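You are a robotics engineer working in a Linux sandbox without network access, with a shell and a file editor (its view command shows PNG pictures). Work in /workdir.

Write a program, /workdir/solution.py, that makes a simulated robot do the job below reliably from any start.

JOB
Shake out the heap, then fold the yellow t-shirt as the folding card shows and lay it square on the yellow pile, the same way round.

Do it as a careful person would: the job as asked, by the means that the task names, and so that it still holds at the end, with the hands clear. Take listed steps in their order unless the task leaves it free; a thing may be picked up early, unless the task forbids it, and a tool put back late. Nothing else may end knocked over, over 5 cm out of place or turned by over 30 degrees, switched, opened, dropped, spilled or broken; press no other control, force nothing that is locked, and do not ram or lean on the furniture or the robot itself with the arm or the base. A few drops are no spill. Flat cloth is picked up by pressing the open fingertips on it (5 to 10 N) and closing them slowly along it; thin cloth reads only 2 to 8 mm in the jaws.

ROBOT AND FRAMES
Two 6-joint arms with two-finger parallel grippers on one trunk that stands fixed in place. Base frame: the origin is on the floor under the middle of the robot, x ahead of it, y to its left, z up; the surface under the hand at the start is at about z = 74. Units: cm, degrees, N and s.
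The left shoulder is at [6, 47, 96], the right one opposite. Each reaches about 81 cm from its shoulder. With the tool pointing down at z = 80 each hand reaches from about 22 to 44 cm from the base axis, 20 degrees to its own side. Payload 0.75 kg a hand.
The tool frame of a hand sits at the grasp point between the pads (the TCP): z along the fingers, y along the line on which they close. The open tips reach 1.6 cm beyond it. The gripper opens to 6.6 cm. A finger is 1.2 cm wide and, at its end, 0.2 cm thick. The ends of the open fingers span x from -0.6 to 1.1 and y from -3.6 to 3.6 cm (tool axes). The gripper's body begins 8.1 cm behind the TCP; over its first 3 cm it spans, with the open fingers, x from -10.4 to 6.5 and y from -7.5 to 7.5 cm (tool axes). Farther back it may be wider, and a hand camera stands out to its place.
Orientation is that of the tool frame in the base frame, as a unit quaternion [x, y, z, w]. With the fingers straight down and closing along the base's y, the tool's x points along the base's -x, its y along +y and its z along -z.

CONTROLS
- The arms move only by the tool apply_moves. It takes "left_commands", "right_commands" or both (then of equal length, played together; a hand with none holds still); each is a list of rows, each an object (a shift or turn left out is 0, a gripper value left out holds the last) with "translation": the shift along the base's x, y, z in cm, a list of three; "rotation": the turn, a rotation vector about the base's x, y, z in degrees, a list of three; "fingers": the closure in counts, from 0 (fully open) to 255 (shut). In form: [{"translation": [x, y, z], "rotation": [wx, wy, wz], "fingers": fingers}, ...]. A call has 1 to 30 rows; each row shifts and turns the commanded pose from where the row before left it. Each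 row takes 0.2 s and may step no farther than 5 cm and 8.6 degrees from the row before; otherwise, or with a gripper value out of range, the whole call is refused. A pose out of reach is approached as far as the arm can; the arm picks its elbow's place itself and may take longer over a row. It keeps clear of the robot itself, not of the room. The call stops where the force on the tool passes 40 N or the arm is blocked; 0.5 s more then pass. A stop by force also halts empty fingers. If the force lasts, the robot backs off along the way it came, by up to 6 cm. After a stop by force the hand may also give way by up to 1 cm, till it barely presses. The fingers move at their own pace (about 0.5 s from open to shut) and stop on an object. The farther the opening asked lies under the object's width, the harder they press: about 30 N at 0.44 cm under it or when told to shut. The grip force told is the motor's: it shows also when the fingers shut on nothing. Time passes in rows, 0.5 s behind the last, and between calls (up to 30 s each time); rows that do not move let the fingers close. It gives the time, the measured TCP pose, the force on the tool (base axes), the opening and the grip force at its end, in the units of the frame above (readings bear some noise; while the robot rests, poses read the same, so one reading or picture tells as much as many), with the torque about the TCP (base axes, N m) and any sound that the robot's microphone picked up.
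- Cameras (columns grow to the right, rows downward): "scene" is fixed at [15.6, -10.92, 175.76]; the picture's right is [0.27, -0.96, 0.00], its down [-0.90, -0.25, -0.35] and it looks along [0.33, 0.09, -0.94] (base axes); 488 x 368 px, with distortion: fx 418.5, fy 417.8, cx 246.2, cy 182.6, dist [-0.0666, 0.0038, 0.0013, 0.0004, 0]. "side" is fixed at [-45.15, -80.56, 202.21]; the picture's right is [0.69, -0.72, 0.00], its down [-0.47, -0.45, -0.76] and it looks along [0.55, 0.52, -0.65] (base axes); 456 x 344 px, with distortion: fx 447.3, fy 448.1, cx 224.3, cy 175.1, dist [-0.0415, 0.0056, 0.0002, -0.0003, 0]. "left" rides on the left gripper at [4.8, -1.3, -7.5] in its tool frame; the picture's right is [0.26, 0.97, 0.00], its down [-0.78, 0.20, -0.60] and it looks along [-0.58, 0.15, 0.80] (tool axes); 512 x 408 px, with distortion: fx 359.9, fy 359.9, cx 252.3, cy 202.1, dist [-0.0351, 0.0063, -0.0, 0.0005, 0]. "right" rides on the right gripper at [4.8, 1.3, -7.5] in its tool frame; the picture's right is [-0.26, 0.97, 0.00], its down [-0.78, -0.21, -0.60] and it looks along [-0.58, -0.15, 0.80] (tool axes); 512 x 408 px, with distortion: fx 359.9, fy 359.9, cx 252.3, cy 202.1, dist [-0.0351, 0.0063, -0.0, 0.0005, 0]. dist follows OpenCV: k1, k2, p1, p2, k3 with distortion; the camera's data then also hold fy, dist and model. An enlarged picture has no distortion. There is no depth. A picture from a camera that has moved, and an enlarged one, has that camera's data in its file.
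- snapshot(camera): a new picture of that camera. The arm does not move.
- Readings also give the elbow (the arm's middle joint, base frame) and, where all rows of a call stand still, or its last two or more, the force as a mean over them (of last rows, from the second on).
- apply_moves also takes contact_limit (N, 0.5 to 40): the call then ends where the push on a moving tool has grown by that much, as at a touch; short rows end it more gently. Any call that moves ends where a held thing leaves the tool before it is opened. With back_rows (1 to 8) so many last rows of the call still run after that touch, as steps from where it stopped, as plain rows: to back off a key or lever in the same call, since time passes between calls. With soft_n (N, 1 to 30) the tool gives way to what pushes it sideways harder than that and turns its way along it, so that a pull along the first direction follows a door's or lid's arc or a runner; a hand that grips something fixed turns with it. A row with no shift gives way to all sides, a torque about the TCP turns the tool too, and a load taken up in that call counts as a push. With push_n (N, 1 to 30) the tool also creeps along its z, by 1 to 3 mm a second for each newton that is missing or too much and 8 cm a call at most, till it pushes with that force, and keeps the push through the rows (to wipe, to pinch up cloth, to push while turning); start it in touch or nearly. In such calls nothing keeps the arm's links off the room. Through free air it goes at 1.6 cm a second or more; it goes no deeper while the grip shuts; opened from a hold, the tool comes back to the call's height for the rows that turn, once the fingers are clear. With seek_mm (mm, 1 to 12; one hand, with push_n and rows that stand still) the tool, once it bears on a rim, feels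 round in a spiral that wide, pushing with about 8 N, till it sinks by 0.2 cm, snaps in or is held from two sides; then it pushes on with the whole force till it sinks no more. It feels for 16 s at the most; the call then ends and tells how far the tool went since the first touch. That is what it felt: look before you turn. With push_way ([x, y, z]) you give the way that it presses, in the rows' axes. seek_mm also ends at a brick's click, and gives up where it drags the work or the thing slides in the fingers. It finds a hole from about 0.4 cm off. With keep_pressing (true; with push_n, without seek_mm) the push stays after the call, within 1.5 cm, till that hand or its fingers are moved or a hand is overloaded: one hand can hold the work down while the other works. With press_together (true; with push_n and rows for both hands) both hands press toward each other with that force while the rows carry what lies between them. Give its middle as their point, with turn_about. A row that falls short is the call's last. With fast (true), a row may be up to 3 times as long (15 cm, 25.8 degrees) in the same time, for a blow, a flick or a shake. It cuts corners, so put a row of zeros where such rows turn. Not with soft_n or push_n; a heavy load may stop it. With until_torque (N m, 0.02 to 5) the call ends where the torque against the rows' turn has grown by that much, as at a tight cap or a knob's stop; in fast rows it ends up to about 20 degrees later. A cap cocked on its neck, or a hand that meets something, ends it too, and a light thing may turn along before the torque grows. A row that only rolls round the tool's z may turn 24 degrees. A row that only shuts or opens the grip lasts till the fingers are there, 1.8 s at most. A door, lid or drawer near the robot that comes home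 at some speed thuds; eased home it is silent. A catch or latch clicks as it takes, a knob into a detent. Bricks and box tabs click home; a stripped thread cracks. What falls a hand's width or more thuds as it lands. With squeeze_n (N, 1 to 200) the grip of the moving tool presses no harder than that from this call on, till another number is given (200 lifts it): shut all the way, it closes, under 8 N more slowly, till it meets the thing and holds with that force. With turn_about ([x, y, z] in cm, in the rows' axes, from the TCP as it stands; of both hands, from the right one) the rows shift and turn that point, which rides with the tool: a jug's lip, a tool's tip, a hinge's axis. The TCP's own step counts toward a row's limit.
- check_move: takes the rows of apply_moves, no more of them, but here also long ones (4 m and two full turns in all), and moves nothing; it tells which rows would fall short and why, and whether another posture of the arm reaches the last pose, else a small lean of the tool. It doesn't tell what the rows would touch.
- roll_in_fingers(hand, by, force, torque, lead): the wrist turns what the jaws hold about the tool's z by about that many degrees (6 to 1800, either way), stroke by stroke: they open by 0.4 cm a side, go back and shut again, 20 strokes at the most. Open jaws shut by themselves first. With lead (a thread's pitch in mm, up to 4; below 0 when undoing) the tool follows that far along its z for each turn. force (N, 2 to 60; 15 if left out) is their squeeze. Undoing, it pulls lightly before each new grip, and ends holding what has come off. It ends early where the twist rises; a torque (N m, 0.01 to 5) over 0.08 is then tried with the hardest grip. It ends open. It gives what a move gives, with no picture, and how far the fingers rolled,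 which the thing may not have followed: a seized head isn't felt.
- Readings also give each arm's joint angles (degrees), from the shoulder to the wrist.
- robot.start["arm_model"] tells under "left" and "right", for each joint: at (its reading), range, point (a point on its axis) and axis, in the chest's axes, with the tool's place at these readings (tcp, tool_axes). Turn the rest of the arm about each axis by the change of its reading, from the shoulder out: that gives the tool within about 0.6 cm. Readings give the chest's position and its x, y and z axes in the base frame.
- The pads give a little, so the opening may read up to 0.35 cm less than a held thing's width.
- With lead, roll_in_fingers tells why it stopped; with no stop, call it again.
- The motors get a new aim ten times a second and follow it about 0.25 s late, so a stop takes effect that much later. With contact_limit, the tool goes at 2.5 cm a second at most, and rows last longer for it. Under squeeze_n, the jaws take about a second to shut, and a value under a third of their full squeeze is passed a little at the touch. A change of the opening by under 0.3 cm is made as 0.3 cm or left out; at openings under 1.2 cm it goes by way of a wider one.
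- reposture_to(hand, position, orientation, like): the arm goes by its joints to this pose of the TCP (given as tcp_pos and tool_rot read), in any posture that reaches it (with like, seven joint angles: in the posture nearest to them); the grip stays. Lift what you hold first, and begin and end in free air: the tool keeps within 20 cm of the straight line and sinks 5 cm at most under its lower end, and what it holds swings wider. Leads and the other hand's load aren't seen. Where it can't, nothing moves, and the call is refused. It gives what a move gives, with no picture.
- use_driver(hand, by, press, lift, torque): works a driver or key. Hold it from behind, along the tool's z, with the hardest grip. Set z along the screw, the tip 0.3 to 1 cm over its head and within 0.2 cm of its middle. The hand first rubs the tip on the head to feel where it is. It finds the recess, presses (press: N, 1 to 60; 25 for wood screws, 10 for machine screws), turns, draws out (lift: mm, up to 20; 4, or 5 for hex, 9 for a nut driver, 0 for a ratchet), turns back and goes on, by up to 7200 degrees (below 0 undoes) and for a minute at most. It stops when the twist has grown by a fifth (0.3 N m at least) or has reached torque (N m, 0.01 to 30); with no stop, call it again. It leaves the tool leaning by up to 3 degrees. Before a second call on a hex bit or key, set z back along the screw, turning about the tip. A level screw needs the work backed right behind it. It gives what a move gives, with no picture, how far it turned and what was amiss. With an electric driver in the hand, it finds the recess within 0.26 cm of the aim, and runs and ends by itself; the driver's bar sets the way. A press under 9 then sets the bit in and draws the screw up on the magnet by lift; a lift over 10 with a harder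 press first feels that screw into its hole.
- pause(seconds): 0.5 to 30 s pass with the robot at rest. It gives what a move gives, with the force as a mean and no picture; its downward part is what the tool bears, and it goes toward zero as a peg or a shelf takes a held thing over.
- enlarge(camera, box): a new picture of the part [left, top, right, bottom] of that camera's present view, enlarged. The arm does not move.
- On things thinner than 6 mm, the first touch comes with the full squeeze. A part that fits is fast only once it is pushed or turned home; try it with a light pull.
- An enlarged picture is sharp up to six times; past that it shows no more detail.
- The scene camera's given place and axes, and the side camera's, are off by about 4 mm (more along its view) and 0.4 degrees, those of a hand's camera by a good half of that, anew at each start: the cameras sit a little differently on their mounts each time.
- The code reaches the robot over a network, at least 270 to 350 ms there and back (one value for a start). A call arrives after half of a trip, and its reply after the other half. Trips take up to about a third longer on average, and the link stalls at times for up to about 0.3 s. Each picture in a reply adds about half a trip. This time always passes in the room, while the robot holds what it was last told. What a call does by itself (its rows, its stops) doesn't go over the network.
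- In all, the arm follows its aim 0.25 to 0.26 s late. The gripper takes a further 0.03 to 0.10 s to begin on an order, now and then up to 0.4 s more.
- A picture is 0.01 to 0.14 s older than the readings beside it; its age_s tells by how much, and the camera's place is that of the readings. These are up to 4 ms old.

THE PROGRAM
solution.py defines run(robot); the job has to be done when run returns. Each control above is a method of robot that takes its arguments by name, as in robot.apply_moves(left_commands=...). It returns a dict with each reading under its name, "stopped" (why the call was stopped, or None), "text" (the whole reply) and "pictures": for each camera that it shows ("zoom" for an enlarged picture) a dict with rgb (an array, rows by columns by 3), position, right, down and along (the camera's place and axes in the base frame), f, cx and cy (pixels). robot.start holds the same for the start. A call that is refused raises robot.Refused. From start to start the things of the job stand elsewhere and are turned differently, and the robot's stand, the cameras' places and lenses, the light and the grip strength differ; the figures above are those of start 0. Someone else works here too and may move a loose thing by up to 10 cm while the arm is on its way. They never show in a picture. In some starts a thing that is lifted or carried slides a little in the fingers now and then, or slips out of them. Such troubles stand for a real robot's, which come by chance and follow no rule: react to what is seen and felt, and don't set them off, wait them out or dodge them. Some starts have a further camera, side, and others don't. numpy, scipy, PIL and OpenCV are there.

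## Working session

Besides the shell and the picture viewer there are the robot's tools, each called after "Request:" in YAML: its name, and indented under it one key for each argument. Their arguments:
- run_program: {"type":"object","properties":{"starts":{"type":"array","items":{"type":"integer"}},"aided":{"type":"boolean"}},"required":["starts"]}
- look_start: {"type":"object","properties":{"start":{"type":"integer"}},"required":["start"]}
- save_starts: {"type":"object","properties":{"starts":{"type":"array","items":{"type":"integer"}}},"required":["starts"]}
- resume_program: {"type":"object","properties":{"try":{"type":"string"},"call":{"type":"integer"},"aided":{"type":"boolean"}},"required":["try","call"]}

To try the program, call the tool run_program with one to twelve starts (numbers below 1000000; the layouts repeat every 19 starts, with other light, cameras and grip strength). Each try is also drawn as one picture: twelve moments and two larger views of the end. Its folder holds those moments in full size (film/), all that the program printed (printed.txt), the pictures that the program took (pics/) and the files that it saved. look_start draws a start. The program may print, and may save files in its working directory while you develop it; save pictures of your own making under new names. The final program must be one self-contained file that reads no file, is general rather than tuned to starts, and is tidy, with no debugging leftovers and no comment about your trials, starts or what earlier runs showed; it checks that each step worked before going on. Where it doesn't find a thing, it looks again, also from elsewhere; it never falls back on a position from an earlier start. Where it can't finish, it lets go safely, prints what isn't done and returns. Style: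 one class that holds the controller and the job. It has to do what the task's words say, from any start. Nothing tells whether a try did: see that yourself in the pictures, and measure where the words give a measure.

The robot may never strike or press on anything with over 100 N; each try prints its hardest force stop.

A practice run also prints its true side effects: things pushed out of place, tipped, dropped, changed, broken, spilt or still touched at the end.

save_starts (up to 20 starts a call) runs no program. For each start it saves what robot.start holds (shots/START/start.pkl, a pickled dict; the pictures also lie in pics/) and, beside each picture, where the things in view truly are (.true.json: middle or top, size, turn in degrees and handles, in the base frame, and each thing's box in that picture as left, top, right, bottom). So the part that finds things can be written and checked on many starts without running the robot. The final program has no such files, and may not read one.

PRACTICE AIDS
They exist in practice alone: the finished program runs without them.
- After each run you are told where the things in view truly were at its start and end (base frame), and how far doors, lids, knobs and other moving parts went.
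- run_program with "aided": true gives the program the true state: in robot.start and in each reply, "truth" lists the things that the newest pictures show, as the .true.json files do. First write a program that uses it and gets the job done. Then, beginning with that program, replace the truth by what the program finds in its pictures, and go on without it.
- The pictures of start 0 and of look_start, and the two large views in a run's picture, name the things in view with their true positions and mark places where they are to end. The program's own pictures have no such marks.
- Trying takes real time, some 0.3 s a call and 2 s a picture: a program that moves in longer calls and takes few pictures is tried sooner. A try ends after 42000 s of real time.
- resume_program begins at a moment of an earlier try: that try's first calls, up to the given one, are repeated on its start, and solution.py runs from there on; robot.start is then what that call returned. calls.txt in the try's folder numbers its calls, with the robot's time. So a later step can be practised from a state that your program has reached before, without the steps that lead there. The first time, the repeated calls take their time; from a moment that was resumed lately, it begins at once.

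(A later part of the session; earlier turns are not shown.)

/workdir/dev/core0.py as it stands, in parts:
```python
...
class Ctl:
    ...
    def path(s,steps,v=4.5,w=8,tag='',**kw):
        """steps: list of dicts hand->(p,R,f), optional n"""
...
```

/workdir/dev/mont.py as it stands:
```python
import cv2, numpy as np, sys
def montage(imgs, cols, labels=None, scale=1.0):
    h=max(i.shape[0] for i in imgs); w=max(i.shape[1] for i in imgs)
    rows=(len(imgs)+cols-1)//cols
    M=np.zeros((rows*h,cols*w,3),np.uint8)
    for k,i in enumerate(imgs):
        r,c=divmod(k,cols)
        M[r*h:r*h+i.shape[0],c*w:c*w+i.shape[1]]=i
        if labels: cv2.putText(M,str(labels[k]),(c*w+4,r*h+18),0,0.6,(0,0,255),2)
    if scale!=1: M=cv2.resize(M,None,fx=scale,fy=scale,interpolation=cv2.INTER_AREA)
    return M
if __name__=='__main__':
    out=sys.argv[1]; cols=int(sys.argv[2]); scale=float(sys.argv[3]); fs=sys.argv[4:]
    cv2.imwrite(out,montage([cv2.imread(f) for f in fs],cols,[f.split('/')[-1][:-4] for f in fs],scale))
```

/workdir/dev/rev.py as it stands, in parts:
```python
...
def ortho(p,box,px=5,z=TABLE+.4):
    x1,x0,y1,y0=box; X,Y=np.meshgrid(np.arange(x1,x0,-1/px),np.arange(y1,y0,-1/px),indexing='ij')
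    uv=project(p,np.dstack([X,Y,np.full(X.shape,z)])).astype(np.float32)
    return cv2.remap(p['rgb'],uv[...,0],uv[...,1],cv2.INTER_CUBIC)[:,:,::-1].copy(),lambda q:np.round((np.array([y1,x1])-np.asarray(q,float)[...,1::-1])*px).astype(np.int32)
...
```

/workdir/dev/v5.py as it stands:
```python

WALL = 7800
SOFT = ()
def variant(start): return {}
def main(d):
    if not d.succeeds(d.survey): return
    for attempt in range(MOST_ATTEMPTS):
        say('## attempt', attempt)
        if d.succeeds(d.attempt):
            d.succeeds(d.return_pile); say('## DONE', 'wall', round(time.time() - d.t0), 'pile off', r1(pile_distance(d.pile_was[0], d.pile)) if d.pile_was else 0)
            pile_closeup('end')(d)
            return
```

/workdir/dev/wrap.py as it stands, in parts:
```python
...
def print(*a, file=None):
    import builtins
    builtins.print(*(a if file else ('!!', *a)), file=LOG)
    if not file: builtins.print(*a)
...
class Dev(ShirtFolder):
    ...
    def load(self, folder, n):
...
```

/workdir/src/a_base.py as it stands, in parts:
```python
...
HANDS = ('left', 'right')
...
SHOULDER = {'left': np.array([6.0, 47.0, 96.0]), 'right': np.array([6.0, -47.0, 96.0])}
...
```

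View /workdir/tmp/a.png

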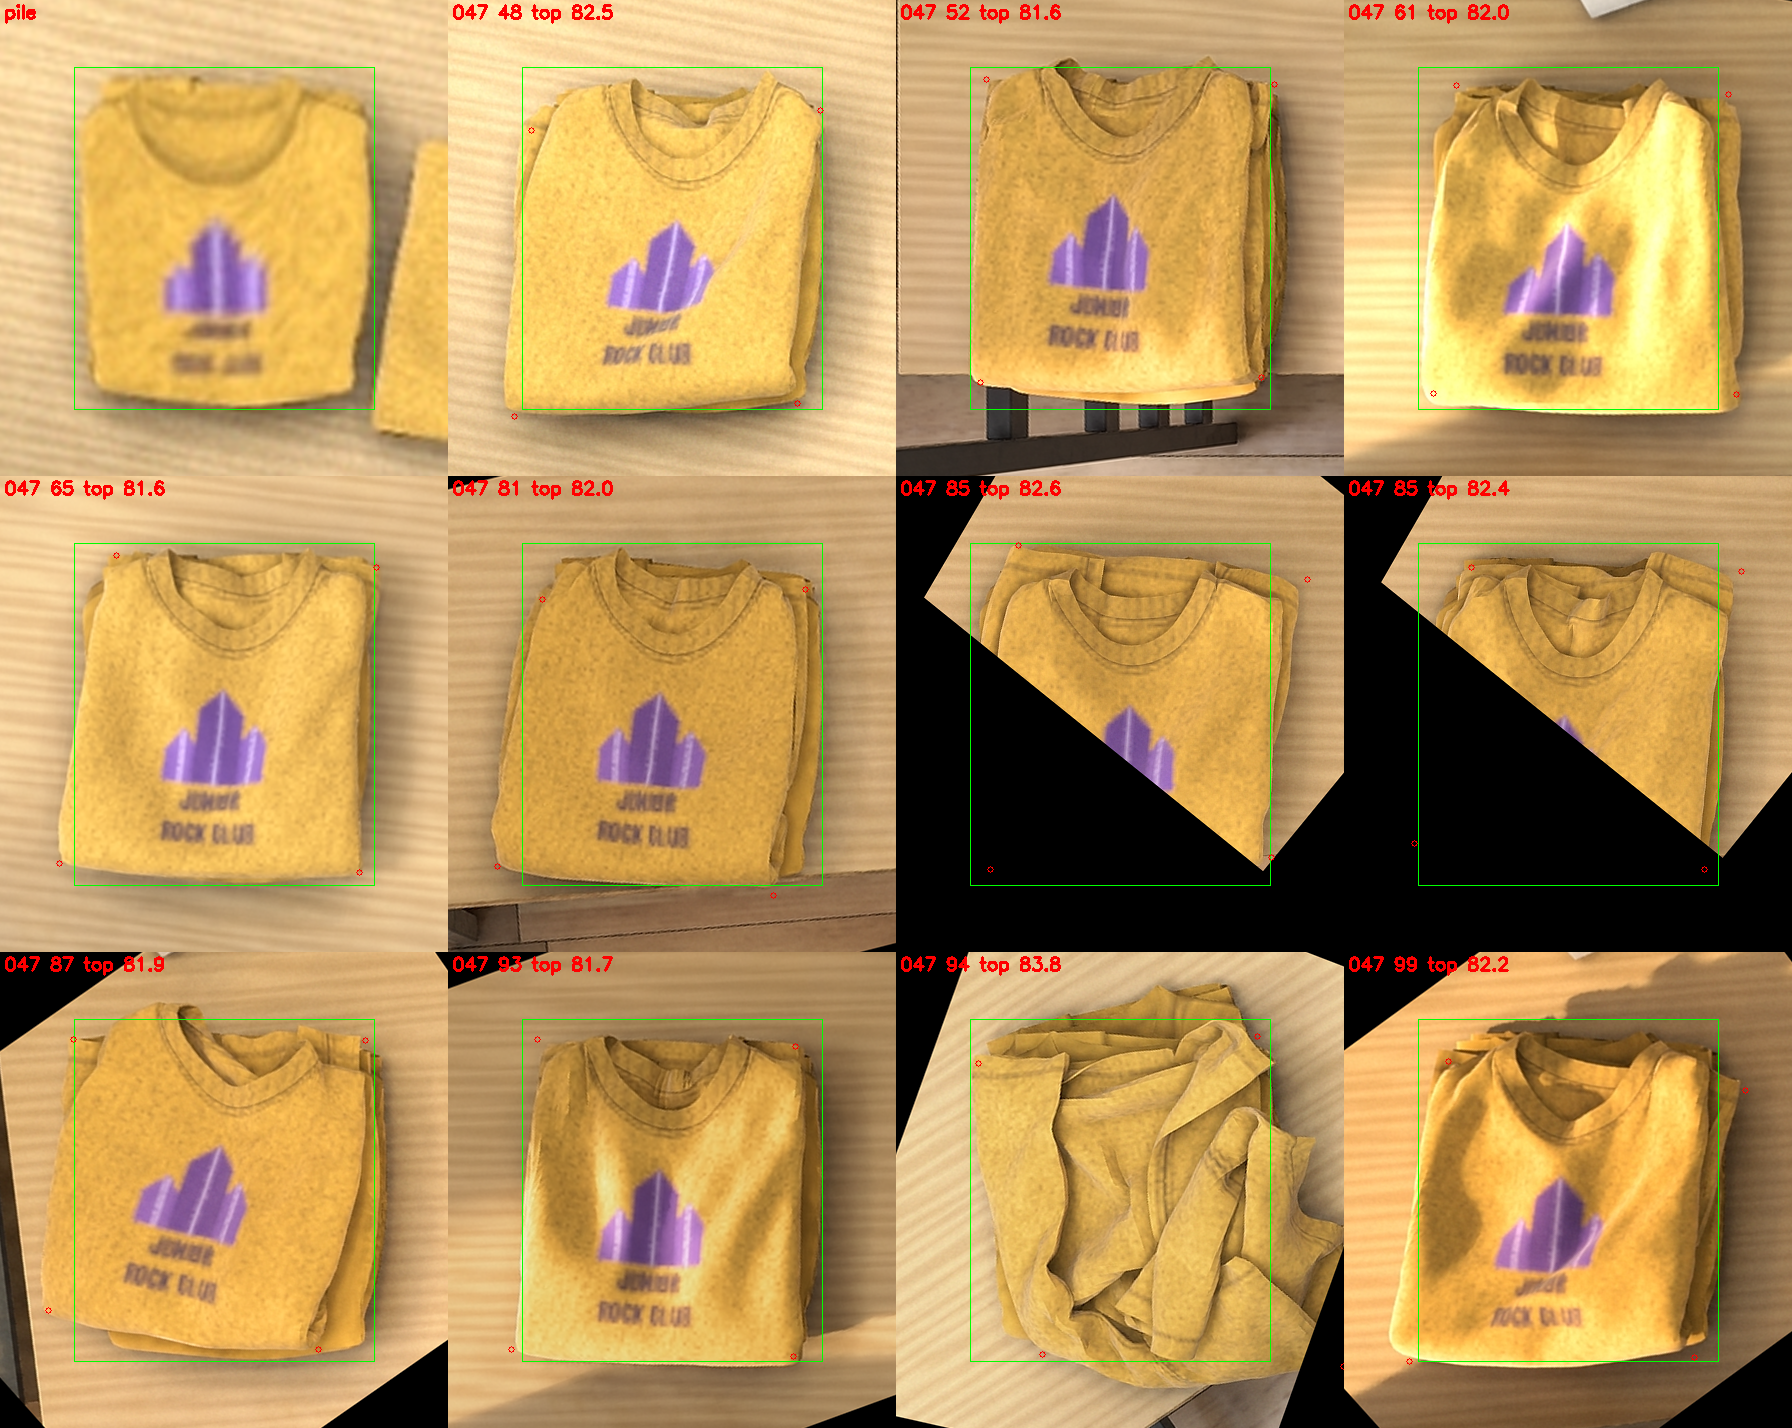

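```bash
cd /workdir && cat > tmp/l13.py <<'EOF'
import sys; sys.path.insert(0,'/workdir/dev')
from rev import *
import json
ims=[];lab=[]
for k in (13,32,222):
    st=pickle.load(open(f'shots/{k}/start.pkl','rb'))
    for cam in ('scene','side'):
        o,c=ortho(st['pictures'][cam],(105,-15,100,-60),3.6)
        for h in HANDS:
            for r in (58.5,72): cv2.circle(o,tuple(c(SHOULDER[h][:2]).tolist()),int(r*3.6),(0,0,255) if h=='right' else (255,0,0),1)
        for x in range(0,101,20):
            for y in range(-60,101,20): cv2.circle(o,tuple(c((x,y)).tolist()),2,(0,255,0),-1)
        ims.append(o); lab.append(f'{k} {cam}')
cv2.imwrite('tmp/a.png',montage(ims[::2]+ims[1::2],3,lab[::2]+lab[1::2],1))
seen={}
for k in (13,32,203,222,241,260,279):
  for f in glob.glob(f'shots/{k}/pics/*.true.json'):
    d=json.load(open(f))
    for t in (d if isinstance(d,list) else next(v for v in d.values() if isinstance(v,list))): seen[t['name']]={a:b for a,b in t.items() if a in('centre','size','yaw','own_corners')}
for n,t in seen.items(): print(n,t)
EOF
python tmp/l13.py
```

```text
Traceback (most recent call last):
  File "/workdir/tmp/l13.py", line 6, in <module>
    st=pickle.load(open(f'shots/{k}/start.pkl','rb'))
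                   ~~~~^^^^^^^^^^^^^^^^^^^^^^^^^^^^^
FileNotFoundError: [Errno 2] No such file or directory: 'shots/222/start.pkl'
```

```bash
cd /workdir && sed -i 's/for k in (13,32,222):/for k in (13,32,260):/' tmp/l13.py && python tmp/l13.py
```

```text
yellow t-shirt {'centre': [54.0, 15.1, 77.5], 'own_corners': [[59.5, 11.6, 74.1], [52.7, 13.0, 74.1], [48.7, 24.3, 74.1], [55.8, 19.3, 74.1]]}
folded yellow t-shirt {'centre': [37.7, 35.1, 75.0], 'size': [21.5, 24.4, 2.1], 'yaw': -38.0}
folding card {'centre': [65.2, 48.2, 88.5], 'size': [42.0, 13.6, 29.0], 'yaw': -33.0}
```

View /workdir/tmp/a.png

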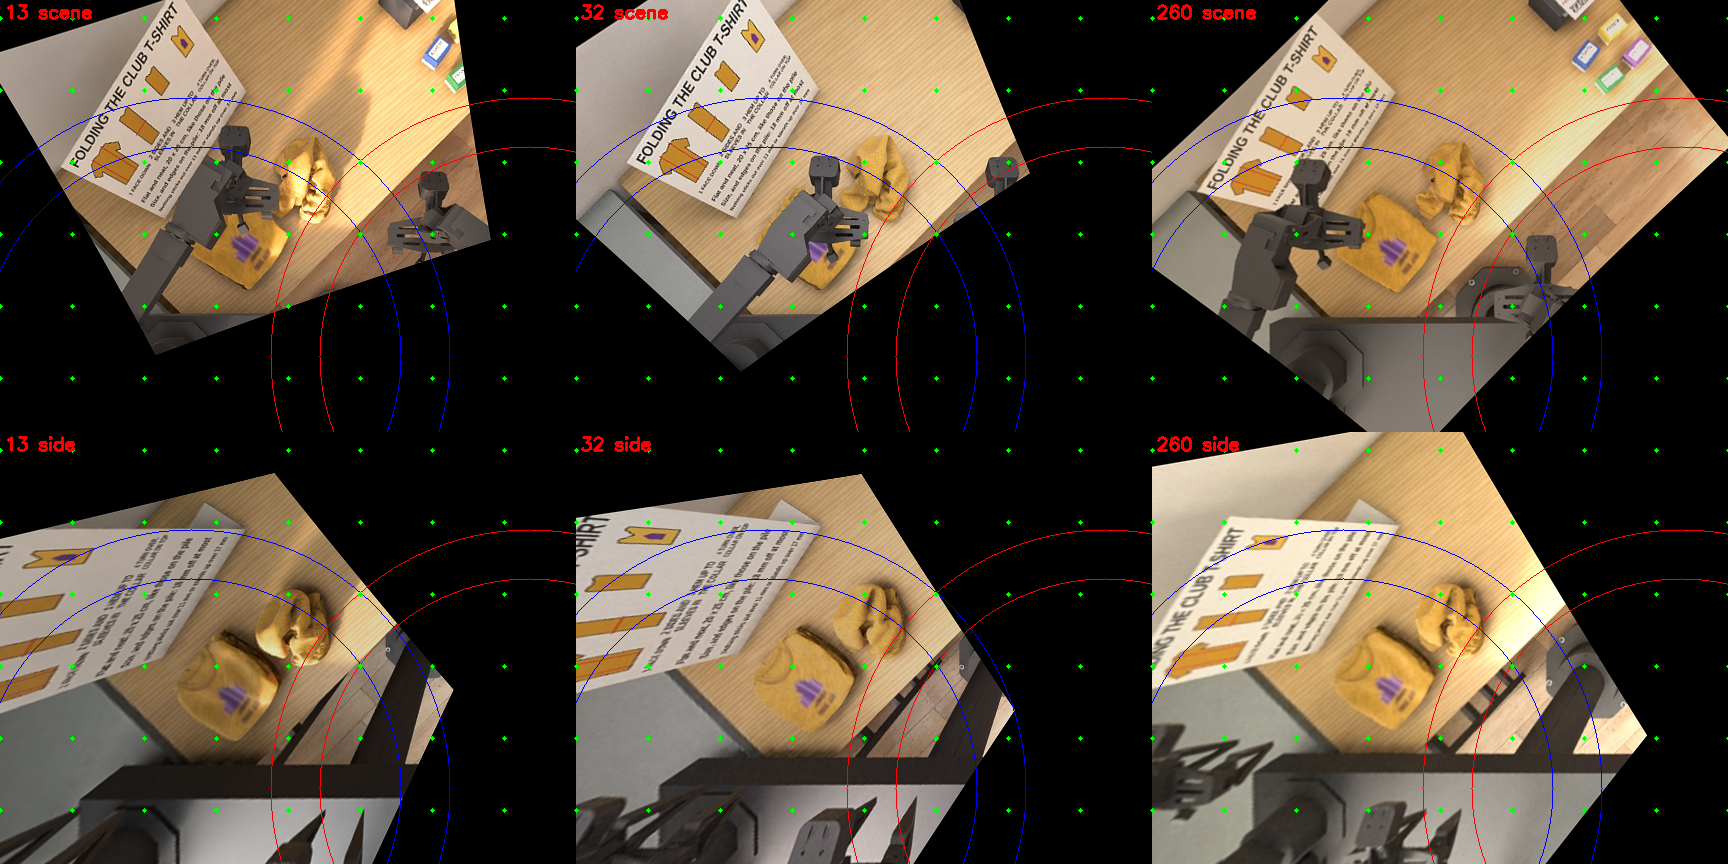

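```bash
cd /workdir; wc -l src/*.py dev/wrap.py dev/v5.py; cat src/a_base.py
```

```text
  547 src/a_base.py
 1010 src/b_job.py
  148 dev/wrap.py
   12 dev/v5.py
 1717 total
"""Shake out a t-shirt, fold it as the card shows and lay it square on its pile.

Lengths are in cm and angles in degrees. A hand's pose is six numbers: the place
of its fingertips, the lean of its fingers (a vector in the table's plane) and
its twist (the bearing of the side that faces away from its camera).
"""
from contextlib import suppress
from functools import partial
from itertools import islice, product
from types import SimpleNamespace

import cv2
import numpy as np
from scipy import ndimage
from scipy.spatial import cKDTree
from scipy.spatial.transform import Rotation
from scipy.stats import theilslopes

HANDS = ('left', 'right')
MOST_ATTEMPTS, PATIENCE = 12, 1800
TABLE = 74.0
UP, RISE = np.eye(3)[2], np.eye(6)[2]
ROBOT_FRONT, FURTHEST, DECK_EDGE = 19.4, 70.0, (18.0, 82.0)
SHOULDER = {'left': np.array([6.0, 47.0, 96.0]), 'right': np.array([6.0, -47.0, 96.0])}
PARKED = {'left': (20, 62, 104), 'right': (20, -66, 104)}
UPPER_ARM, FOREARM, HAND, FINGERTIP = 30.6, 30.0, 21.6, 1.6
FULL_OPENING, PLAIN_SPEED = 6.6, 4.5
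FINGERS_DOWN = Rotation.from_quat([0, 1, 0, 0])
LEANS = np.array(sorted(np.arange(-60, 130.5, 0.5), key=abs))

# Likely errors: five joints of each arm, then the scene camera's place and direction.
ERROR_SIZES = np.r_[np.radians([1.5, 1.0, 1.0, 3.5, 2.0] * 2), [0.4] * 3, np.radians([0.4] * 3)]

# The flat shirt, as (across, toward the collar) from the middle between its sleeve tips.
HALF_OUTLINE = np.array([(0, 10.6), (5.8, 12.5), (14.7, 8.8), (21, 5), (26, 0),
                         (21, -7.8), (17, -7), (17, -35), (0, -35)])
OUTLINE = np.vstack([HALF_OUTLINE, HALF_OUTLINE[-2::-1] * (-1, 1)])
SLEEVE_TIP, HEM_CORNER, MID_SHOULDER = HALF_OUTLINE[4], HALF_OUTLINE[7], np.array([12, 9.9])

# A folded shirt, as (across, toward the collar) from its middle.
FOLDED_HALF = np.array([10.1, 12.2])
PRINT_SPOT = np.array([0.4, -3.1])
PILE_SKEW = -3.5
PILE_TOP = TABLE + 4.1

# Pictures are redrawn as top views on this grid.
PIXELS, FAR_LEFT, GRID_SHAPE = 5, np.array([90.0, 65.0]), (400, 680)
OPEN_AREA = 750 * PIXELS ** 2


def expect(condition, complaint):
    if not condition:
        raise RuntimeError(complaint)


def norm(v):
    return np.linalg.norm(v, axis=-1)


def unit(v):
    return np.asarray(v, float) / np.maximum(norm(v), 1e-9)[..., None]


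def heading(angle):
    return np.stack([np.cos(np.radians(angle)), np.sin(np.radians(angle))], -1)


def bearing(v):
    return np.degrees(np.arctan2(v[1], v[0]))


def wrap(angle, period=360):
    return (angle + period / 2) % period - period / 2


def at(point, z):
    return np.array([point[0], point[1], z], float)


def axes(angle):
    """Rows: a shirt's across and collar directions, when its collar points along angle."""
    return np.array([heading(angle + 90), heading(angle)])


def place(local, frame):
    """From a shirt's own coordinates to the table's; frame is (x, y, collar bearing)."""
    return frame[:2] + np.asarray(local) @ axes(frame[2])


def local(points, frame):
    return (np.asarray(points)[..., :2] - frame[:2]) @ axes(frame[2]).T


# ---------------------------------------------------------------- arm geometry

def swing(lean):
    lean = np.asarray(lean, float)
    return Rotation.from_rotvec(np.stack([lean[..., 1], -lean[..., 0], 0 * lean[..., 0]], -1), degrees=True)


def lean_of(direction):
    return unit(direction[:2]) * np.degrees(np.arctan2(norm(direction[:2]), -direction[2]))


def orientation(pose):
    return swing(pose[3:5]) * Rotation.from_euler('z', pose[5], degrees=True) * FINGERS_DOWN


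def outward(hand, point):
    return bearing(np.asarray(point)[:2] - SHOULDER[hand][:2])


def limbs(hand, tip, direction):
    """The wrist as seen from the shoulder, and the forearm's direction."""
    wrist = tip - HAND * direction - SHOULDER[hand]
    span = norm(wrist)
    bend = np.arccos(np.clip((FOREARM ** 2 + span ** 2 - UPPER_ARM ** 2) / (2 * FOREARM * span), -1, 1))
    pitch = (np.arctan2(wrist[..., 2], norm(wrist[..., :2])) - bend)[..., None]
    return wrist, np.concatenate([unit(wrist[..., :2]) * np.cos(pitch), np.sin(pitch)], -1)


def arm_can(hand, tip, leans, stretch=57.5):
    """For each lean: the arm reaches tip, and its wrist stays bent downward."""
    direction = swing(leans).apply(-UP)
    wrist, forearm = limbs(hand, tip, direction)
    straight = (direction * forearm).sum(-1)
    downward = (np.cross(forearm, direction) * np.cross(UP, wrist)).sum(-1) > 0
    return ((norm(wrist) <= stretch) & (norm(wrist[..., :2]) > 14) & downward
            & (straight < np.cos(np.radians(15))) & (straight > -0.4))


def wrist_turn(hand, pose):
    """The angle of an arm's last joint."""
    rotation, roughly = orientation(pose), pose[5] - outward(hand, pose)
    direction = rotation.apply(UP)
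    x, y, _ = rotation.inv().apply(np.cross(limbs(hand, pose[:3], direction)[1], direction))
    return roughly + wrap(bearing((y, -x)) - roughly)


def within_reach(hand, pose):
    """The nearest pose that the arm can take: leaning first, and only then falling short."""
    pose = np.array(pose, float)
    for _ in range(200):
        away = pose[:3] - SHOULDER[hand]
        leans = pose[3:5] + LEANS[:, None] * unit(away[:2])
        for stretch in (57.5, 58.2, 58.8):
            possible = arm_can(hand, pose[:3], leans, stretch)
            if possible.any():
                pose[3:5] = leans[possible.argmax()]
                turn = wrist_turn(hand, pose)
                pose[5] += np.clip(turn, -168, 168) - turn
                return pose
        pose[:2] -= 0.25 * unit(away[:2]) * np.sign(norm(away) - 45)
    return pose


def bulk(hand, pose):
    """Balls that enclose a gripper and its forearm: their middles and radii."""
    rotation = orientation(pose)
    wrist, forearm = limbs(hand, pose[:3], rotation.apply(UP))
    gripper = pose[:3] + rotation.apply([(0, 0, -11), (0, 0, -16), (-8, 0, -11.5)])
    middles = np.vstack([gripper, SHOULDER[hand] + wrist - np.array([[0], [8], [16]]) * forearm])
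    return middles, np.array([6.3, 6.3, 3.2, 5, 4.5, 4.5])


def off_deck(pose):
    """How far a gripper stays from the deck that carries the arms."""
    parts = pose[:3] + orientation(pose).apply([(-8, 0, -11.5), (5, 0, -9.5), (0, 5, -11.2), (0, -5, -11.2), (0, 0, -18)])
    return (norm(np.maximum(parts[:, ::2] - DECK_EDGE, 0)) - (3.2, 2, 3.2, 3.2, 5)).min()


def clearance(one, other):
    return (norm(one[0][:, None] - other[0]) - one[1][:, None] - other[1]).min()


def kept_apart(poses):
    """Poses for both hands, with the grippers leaning away from each other as far as is needed."""
    poses = {hand: within_reach(hand, pose) for hand, pose in poses.items()}
    for _ in range(20):
        left, right = (bulk(hand, poses[hand]) for hand in HANDS)
        if clearance(left, right) > 1.2:
            break
        apart = unit((left[0][0] - right[0][0])[:2]) + (0, 1)
        for hand, sign in zip(HANDS, (-1, 1)):
            leaned = within_reach(hand, poses[hand] + np.r_[0, 0, 0, 2 * sign * apart, 0])
            if off_deck(leaned) > 1:
                poses[hand] = leaned
    return poses


def resampled(route, where, marks=None):
    marks = np.linspace(0, 1, len(route)) if marks is None else marks
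    return np.stack([np.interp(where, marks, column) for column in np.transpose(route)], -1)


def arc(start, end, height):
    """Poses from start to end along half an ellipse."""
    angle = np.linspace(0, np.pi, 13)[1:, None]
    return start + (end - start) * (1 - np.cos(angle)) / 2 + np.sin(angle) * height * RISE


def trailing(length, height, friction=0.7):
    """How far behind a hand the end of a cloth lies, when the hand draws it over the table at that height."""
    middle = length + friction * height
    lying = middle - np.sqrt(middle ** 2 - length ** 2 + height ** 2)
    tension = friction * lying + 1e-6
    return lying + tension * np.arcsinh((length - lying) / tension)


def error_terms(hand, tip, direction, camera):
    """How errors of the arms' joints and of the camera's mount shift a hand in the picture, and turn it."""
    wrist, forearm = limbs(hand, tip, direction)
    level = unit(np.cross(UP, wrist))
    joint_axes = np.array([UP, level, level, forearm, unit(np.cross(forearm, direction))])
    pivots = SHOULDER[hand] + np.array([0 * UP, 0 * UP, wrist - FOREARM * forearm, wrist, wrist])
    own = slice(5 * HANDS.index(hand), 5 * HANDS.index(hand) + 5)
    shift, turn = np.zeros((2, 3, len(ERROR_SIZES)))
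    shift[:, own], turn[:, own] = np.cross(joint_axes, tip - pivots).T, joint_axes.T
    ray = tip - camera
    shift[:, 10:] = np.hstack([np.eye(3), np.cross(np.eye(3), ray).T])
    return shift[:2] - np.outer(ray[:2] / ray[2], shift[2]), turn


def fit_errors(terms, measured):
    """The most plausible errors that explain the measurements; stray ones count for little."""
    terms, measured = np.array(terms) * ERROR_SIZES / 0.12, np.array(measured) / 0.12
    weight = np.ones(len(measured))
    for _ in range(10):
        errors = np.linalg.solve(terms.T * weight @ terms + np.eye(len(ERROR_SIZES)), terms.T * weight @ measured)
        weight = 1 / (1 + ((terms @ errors - measured) / 2) ** 2)
    return errors * ERROR_SIZES


# ---------------------------------------------------------------- pictures

def to_cell(points):
    return ((FAR_LEFT - np.asarray(points)[..., :2]) * PIXELS)[..., ::-1]


def from_cell(cells):
    return FAR_LEFT - np.asarray(cells)[..., ::-1] / PIXELS


GRID = from_cell(np.stack(np.meshgrid(np.arange(GRID_SHAPE[1]), np.arange(GRID_SHAPE[0])), -1))


def sample(image, points):
    cells = np.moveaxis(to_cell(points)[..., ::-1], -1, 0)
    return ndimage.map_coordinates(image.astype(np.float32), cells.reshape(2, -1), order=1).reshape(cells.shape[1:])


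def disc(radius):
    size = 2 * round(radius * PIXELS) + 1
    return cv2.getStructuringElement(cv2.MORPH_ELLIPSE, (size, size))


def grow(mask, radius):
    return cv2.dilate(mask.astype(np.uint8), disc(radius)) > 0


def shrink(mask, radius):
    return cv2.erode(mask.astype(np.uint8), disc(radius)) > 0


def depth_in(mask):
    """Distance from the mask's border: positive inside it, negative outside."""
    inside, outside = (cv2.distanceTransform(m.astype(np.uint8), cv2.DIST_L2, 5) for m in (mask, ~mask))
    return (inside - outside - np.where(mask, 0.5, -0.5)) / PIXELS


def largest(mask):
    labels, count = ndimage.label(mask)
    return labels == 1 + np.bincount(labels.ravel())[1:].argmax() if count else mask


def border(mask):
    return mask & ~ndimage.binary_erosion(mask)


def normals(mask, points):
    """The ways out of a mask at points on its border."""
    down, right = np.gradient(ndimage.gaussian_filter(depth_in(mask), 0.8 * PIXELS))
    return unit(np.stack([sample(down, points), sample(right, points)], -1))


def cloth_in(view):
    cloth = ndimage.binary_fill_holes(shrink(grow(view.yellow, 0.4), 0.4) | grow(view.purple, 0.6) & grow(view.yellow, 6))
    return cloth & (GRID[..., 0] > ROBOT_FRONT) & (GRID[..., 0] < FURTHEST)


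def project(picture, points):
    offset = np.asarray(points, float) - picture['position']
    x, y = (offset @ picture[axis] / (offset @ picture['along']) for axis in ('right', 'down'))
    if picture.get('dist') is not None:
        k1, k2, p1, p2, k3 = picture['dist']
        r2 = x * x + y * y
        gain = 1 + k1 * r2 + k2 * r2 ** 2 + k3 * r2 ** 3
        x, y = (x * gain + 2 * p1 * x * y + p2 * (r2 + 2 * x * x),
                y * gain + p1 * (r2 + 2 * y * y) + 2 * p2 * x * y)
    return np.stack([picture['f'] * x + picture['cx'], picture.get('fy', picture['f']) * y + picture['cy']], -1)


def wood_tint(green, tint, seen):
    """The table's tint at each brightness: it fades where sunlight nearly blinds the camera."""
    even = ndimage.maximum_filter(green, 7) - ndimage.minimum_filter(green, 7) < 0.13 * green
    plain = seen & even & (green > 60)
    counts = np.histogram2d(green[plain], tint[plain], [np.arange(0, 261, 4), np.arange(0.1, 0.581, 0.01)])[0]
    counts = ndimage.gaussian_filter(counts, (0.7, 1.2))
    commonest = 11 + counts[:, 11:].sum(0).argmax()
    first = counts[:, commonest].argmax()
    ridge = np.zeros(len(counts))
    for levels in (range(first, len(counts)), range(first, -1, -1)):
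        index = commonest
        for level in levels:
            lowest = max(index - 4, 0)
            near = counts[level, lowest:index + 4]
            if near.max() > 4:
                index = lowest + near.argmax()
            ridge[level] = 0.105 + 0.01 * index
    return np.interp(green, np.arange(2, 260, 4), ndimage.gaussian_filter1d(ridge, 1))


def glaring_cloth(glare, cloth, blue):
    """The glare that lies on cloth: an edge parts it from the table, and it is not just as bright as that."""
    near = glare & (depth_in(cloth) > -9) & (GRID[..., 0] < FURTHEST - 10)
    calm = shrink(ndimage.gaussian_gradient_magnitude(np.log(blue), 2) < 0.015, 0.2) & ~cloth
    table = ndimage.binary_propagation(calm & ~grow(near | cloth, 1.2), mask=calm)
    brightest = ndimage.maximum_filter(ndimage.gaussian_filter(blue, 2) * table, 6 * PIXELS)
    alike = (blue > 0.86 * brightest) & (blue < 1.05 * brightest) & ~cloth
    steady = (abs(ndimage.gaussian_filter(np.log(blue), (1, 3), order=(0, 1))) < 0.011) & ~cloth
    strips = ndimage.binary_opening(steady, np.ones((2, 14 * PIXELS)))
    near &= ~grow(ndimage.binary_propagation(table, mask=table | alike | strips), 0.4)
    patches = grow(shrink(grow(cloth | near, 1.0), 1.8), 1.0) & grow(shrink(near, 0.2), 1.6)
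    return ndimage.binary_propagation(cloth, mask=cloth | patches)


def top_view(picture, z=TABLE + 0.4):
    """The picture as seen from straight above at height z, sorted by colour."""
    points = np.dstack([GRID, np.full(GRID_SHAPE, z)])
    pixels = project(picture, points).astype(np.float32)
    ahead = unit(points - picture['position']) @ picture['along'] > 0.6
    seen = ahead & ((pixels > 1) & (pixels < np.array(picture['rgb'].shape[1::-1]) - 2)).all(-1)
    rgb = cv2.remap(picture['rgb'], pixels[..., 0], pixels[..., 1], cv2.INTER_LINEAR, borderMode=cv2.BORDER_REPLICATE)
    red, green, blue = np.moveaxis(cv2.GaussianBlur(rgb.astype(np.float32), (0, 0), 0.9) + 2, -1, 0)
    tint = np.log(green / blue)
    excess = tint - wood_tint(green, tint, seen)
    white = max(np.percentile(green[seen], 99.9), 215)
    warm = seen & (red > 0.96 * np.minimum(green, np.percentile(red[seen], 99.5)))
    tinted = warm & (green > 30) & (excess > np.clip(0.0033 * (white - green), 0.035, 0.19))
    wood = warm & (green > 45) & (excess > -0.13) & (tint > 0.14)
    plain = green[shrink(wood & ~tinted, 1.5) & (abs(excess) < 0.06)]
    glare = warm & (green > min(np.percentile(np.r_[plain, 255], 99.7) + 2, max(white - 14, 224)))
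    yellow = tinted & (excess > 0.07)
    yellow |= glaring_cloth(glare | tinted & (green > white - 22), shrink(yellow, 0.3), blue)
    wood &= ~yellow
    purple = seen & (tint < -0.12) & (red > 1.1 * green)
    return SimpleNamespace(rgb=rgb, green=green, seen=seen, yellow=yellow, wood=wood, purple=purple)


def merged(first, *others):
    """One top view: where the first does not reach, the table and the cloth that the others show fill in."""
    shown = [shrink(first.seen, 0.4)] + [shrink(view.seen, 0.4) & (view.wood | view.yellow | view.purple) for view in others]
    cells = np.argmax(shown, 0), *np.indices(GRID_SHAPE)
    return SimpleNamespace(**{name: np.array([vars(view)[name] for view in (first, *others)])[cells] for name in vars(first)})


def find_fingertips(picture, tip, rotation):
    """Where an enlarged picture shows the end of the shut fingers, at the height of tip."""
    red, _, blue = np.moveaxis(cv2.GaussianBlur(picture['rgb'].astype(np.float32), (0, 0), 1.5) + 2, -1, 0)
    warmth, background = np.log(red / blue), np.percentile(red, 70)
    darkest = red <= np.percentile(red, 5)
    grey = (abs(warmth - np.median(warmth[darkest]) - 0.05) < 0.3) & (red < 0.72 * background)
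    pixels = np.argwhere(largest(ndimage.binary_opening(grey, iterations=2)))[:, ::-1]
    if len(pixels) < 200:
        return None
    origin, behind, beside = project(picture, [tip, tip - rotation.apply(UP), tip + rotation.apply([1, 0, 0])])
    basis = np.array([origin - behind, beside - origin])
    along, across = np.linalg.solve(basis.T, (pixels - origin).T)
    end = np.sort(along)[-10]
    across = across[abs(along - end + 0.5) < 0.08]
    if len(across) < 5 or not 1.05 < np.ptp(across) < 2.0:
        return None
    u, v = origin + np.array([end, (across.min() + across.max()) / 2 + 0.1]) @ basis
    ray = (np.array(picture['along']) + np.array(picture['right']) * (u - picture['cx']) / picture['f']
           + np.array(picture['down']) * (v - picture['cy']) / picture['f'])
    found = picture['position'] + ray * (tip[2] - picture['position'][2]) / ray[2]
    return found[:2] if norm(found - tip) < 4.5 else None


def find_front_edge(view):
    """The table's front edge, as its distance from the robot and the bearing of its normal.

    It is the clearest sharp and straight change of colour between the robot and the cloth;
    where there is none, the table comes right up to the robot.
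    """
    red, green, blue = np.moveaxis(np.log(view.rgb + 4.0), -1, 0)
    cloth = largest(shrink(view.yellow, 1))
    angles, distances, along = np.arange(-54.0, 55.0), np.arange(16, 48, 0.25), np.arange(-50.0, 50.0)
    lines = np.array([distances[:, None, None] * heading(a) + along[:, None] * heading(a + 90) for a in angles])
    wood = sample(view.wood & shrink(view.seen, 1.5) & ~grow(view.yellow, 2), lines)[:, 8:] > 0.5
    change = 0
    for shade, step in ((green, 0.3), (red - green, 0.05), (green - blue, 0.2)):
        values = sample(shade, lines)
        slope = (np.clip((values[:, 6:-2] - values[:, 2:-6]) / step, -1, 1) * wood).sum(-1)
        further_in = np.roll(slope, -6, 1)
        change += (slope - further_in) ** 2 * (abs(slope) > abs(further_in))
    distances = distances[4:-4]
    possible = (distances > ROBOT_FRONT) & (distances < (GRID[cloth] @ heading(angles).T).min(0, initial=40)[:, None])
    score = change * distances * possible * (change == ndimage.maximum_filter(change, (5, 9)))
    row, column = np.unravel_index(score.argmax(), score.shape)
    return (distances[column], angles[row]) if change[row, column] > 37 ** 2 else (ROBOT_FRONT, 0)


def find_folded(view, print_spot, near=None):
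    """The frame of the folded shirt whose print shows in a view at its height, or None."""
    cloth = ndimage.binary_fill_holes(view.yellow | view.purple)
    evidence = ndimage.gaussian_filter(cloth.astype(np.float32) - (~cloth & view.wood), 1.5)
    steps = np.linspace(-1, 1, 13)[:, None]
    sides = [(steps * (0.5 * sign, 8) + (9.7 * sign + 0.2, 0), (sign, 0)) for sign in (1, -1)]
    sides += [(steps * (7.5, 0) + (0, 11.6 * sign - 0.3), (0, sign)) for sign in (1, -1)]
    rim, away = np.vstack([p for p, _ in sides]), np.repeat([d for _, d in sides], len(steps), 0)
    skew = np.array([0, 0, PILE_SKEW])
    offsets = np.linspace(0.3, 2.1, 7)[:, None, None] * away
    angles = np.arange(-180, 180, 0.5) if near is None else near[2] + np.arange(-50, 50, 0.5)
    labels, count = ndimage.label(view.purple & cloth)
    best, best_score = None, 0.45
    for label in range(1, count + 1):
        spot = GRID[labels == label]
        if not 18 < len(spot) / PIXELS ** 2 < 42 or (near is not None and norm(spot.mean(0) - near[:2]) > 20):
            continue
        frames = np.array([np.r_[spot.mean(0) - print_spot @ axes(angle), angle] for angle in angles])
        contrast = sample(evidence, np.array([place([rim - offsets, rim + offsets], frame + skew) for frame in frames]))
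        score = ndimage.gaussian_filter1d((contrast[:, 0] - contrast[:, 1]).mean((1, 2)) / 2, 3)
        if score.max() > best_score:
            best, best_score = frames[score.argmax()], score.max()
    return best


def register(points, outline, frame, hold_turn=0.0):
    """Fit a frame so that the points lie on the outline. Returns it and the points' distances."""
    tree, frame = cKDTree(outline), np.array(frame, float)
    for scale in np.geomspace(4, 0.7, 60):
        own = local(points, frame)
        distance, nearest = tree.query(own)
        weight = 1 / (1 + (distance / scale) ** 2)
        weight /= weight.sum()
        here, there = own - weight @ own, outline[nearest] - weight @ outline[nearest]
        turn = np.arctan2(weight @ (here[:, 0] * there[:, 1] - here[:, 1] * there[:, 0]),
                          weight @ (here * there).sum(-1) + hold_turn)
        middle = place(weight @ own, frame)
        frame[2] += np.degrees(turn)
        frame[:2] = middle - (weight @ outline[nearest]) @ axes(frame[2])
    return frame, distance


def traced(corners, step=0.2):
    """Points all along the line through some corners."""
    return np.vstack([np.linspace(a, b, int(norm(b - a) / step) + 1, endpoint=False) for a, b in zip(corners, corners[1:])])


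def furthest(points, direction):
    """The corner of a set of points that lies furthest in a direction."""
    reach = points @ unit(direction)
    return points[reach > reach.max() - 0.25].mean(0)


def find_sleeve(shirt, where=True):
    """A sleeve that lies flat, with its tip in a region: that tip, its side of the shirt and the collar's bearing; or None."""
    depth, tips, angles = depth_in(shirt), GRID[border(shirt) & where][::3], np.arange(0, 360, 4.0)
    shape = traced(np.vstack([HALF_OUTLINE[1:7], (17, -13)]), 1.0)[3:] - SLEEVE_TIP
    best, least = None, 0.49
    for side in (1, -1):
        turns = np.array([axes(angle) * [[side], [1]] for angle in angles])
        misfit = np.minimum(abs(sample(depth, tips[:, None, None] + shape @ turns)), 2.5).mean(-1)
        misfit += sample(depth, tips[:, None] + (-8, 1) @ turns) < 2
        if misfit.min() < least:
            tip, turn = np.unravel_index(misfit.argmin(), misfit.shape)
            corner = furthest(GRID[shirt & (norm(GRID - tips[tip]) < 4)], turns[turn, 0])
            best, least = SimpleNamespace(tip=corner, side=side, collar=angles[turn]), misfit.min()
    return best


def loose_corner(shirt):
    """A sleeve's tip, or the far corner of the part that sticks out furthest, or else the cloth's right end."""
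    sleeve = find_sleeve(shirt)
    if sleeve:
        return sleeve.tip
    radius = min(5.0, 0.8 * depth_in(shirt).max())
    body = largest(grow(shrink(shirt, radius), radius))
    length = -depth_in(body) * shirt
    if length.max() < 3.2:
        return furthest(GRID[shirt], (0, -1))
    end = GRID.reshape(-1, 2)[length.argmax()]
    part = shirt & (length > 0.4 * length.max()) & (norm(GRID - end) < 9)
    return furthest(GRID[part], unit(end - GRID[body].mean(0)) + (0.9, 0))


def trailing_corner(shirt):
    """The corner that hung lowest, when the shirt has been trailed to the right."""
    return furthest(GRID[shirt], (-0.2, 1))


def free_corner(where, beyond, shirt):
    """The corner that lies free in a region, further ahead than beyond, when the shirt is draped from two others."""
    sleeve = find_sleeve(shirt, where)
    if sleeve:
        return sleeve.tip
    bluntness = cv2.filter2D(shirt.astype(np.float32), -1, disc(4) / disc(4).sum())
    bluntness[~border(shirt)] = 1
    sharpest = where & (bluntness < 0.38) & (bluntness == ndimage.minimum_filter(bluntness, 5 * PIXELS))
    return min(GRID[sharpest & (GRID[..., 0] > beyond)], key=lambda corner: corner[1],
               default=furthest(GRID[shirt & where], (1, 0.1)))


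def far_left_corner(shirt):
    return furthest(GRID[shirt], (1, 1))


def far_part(shirt):
    """Which part of a draped shirt lies furthest from the robot, going by how the cloth widens from there."""
    x, y = GRID[shirt].T
    first, second, third = (np.ptp(y[abs(x - max(x.max() - back, x.min())) < 0.3]) for back in (3, 6, 9))
    return 'sleeve' if second < 27.5 else 'collar' if third - first > 13 else 'hem'


def draped_sleeve(shirt):
    """A sleeve's tip, when the shirt has been draped toward the robot from any two of its corners."""
    return furthest(GRID[shirt], {'sleeve': (1, 0), 'collar': (0.3, 1), 'hem': (-1, 1)}[far_part(shirt)])


def hem_lies_free(beyond, shirt):
    """Whether the shirt is draped from both its sleeves, so that all of its hem lies further ahead than beyond."""
    return GRID[shirt][:, 0].max() > beyond and far_part(shirt) != 'sleeve' and not find_sleeve(shirt)


def half_spans(frame):
    """How far a folded shirt reaches from its middle along the table's x and y."""
    return FOLDED_HALF @ abs(axes(frame[2]))


def after_push(frame, way, length, turn):
    """Where a folded shirt gets to if it is pushed along the bearing way while it turns steadily."""
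    return frame + np.r_[length * heading(way + turn / 2), turn]


def pile_distance(one, other):
    return np.hypot(norm(one[:2] - other[:2]), wrap(one[2] - other[2]) / 5)
```

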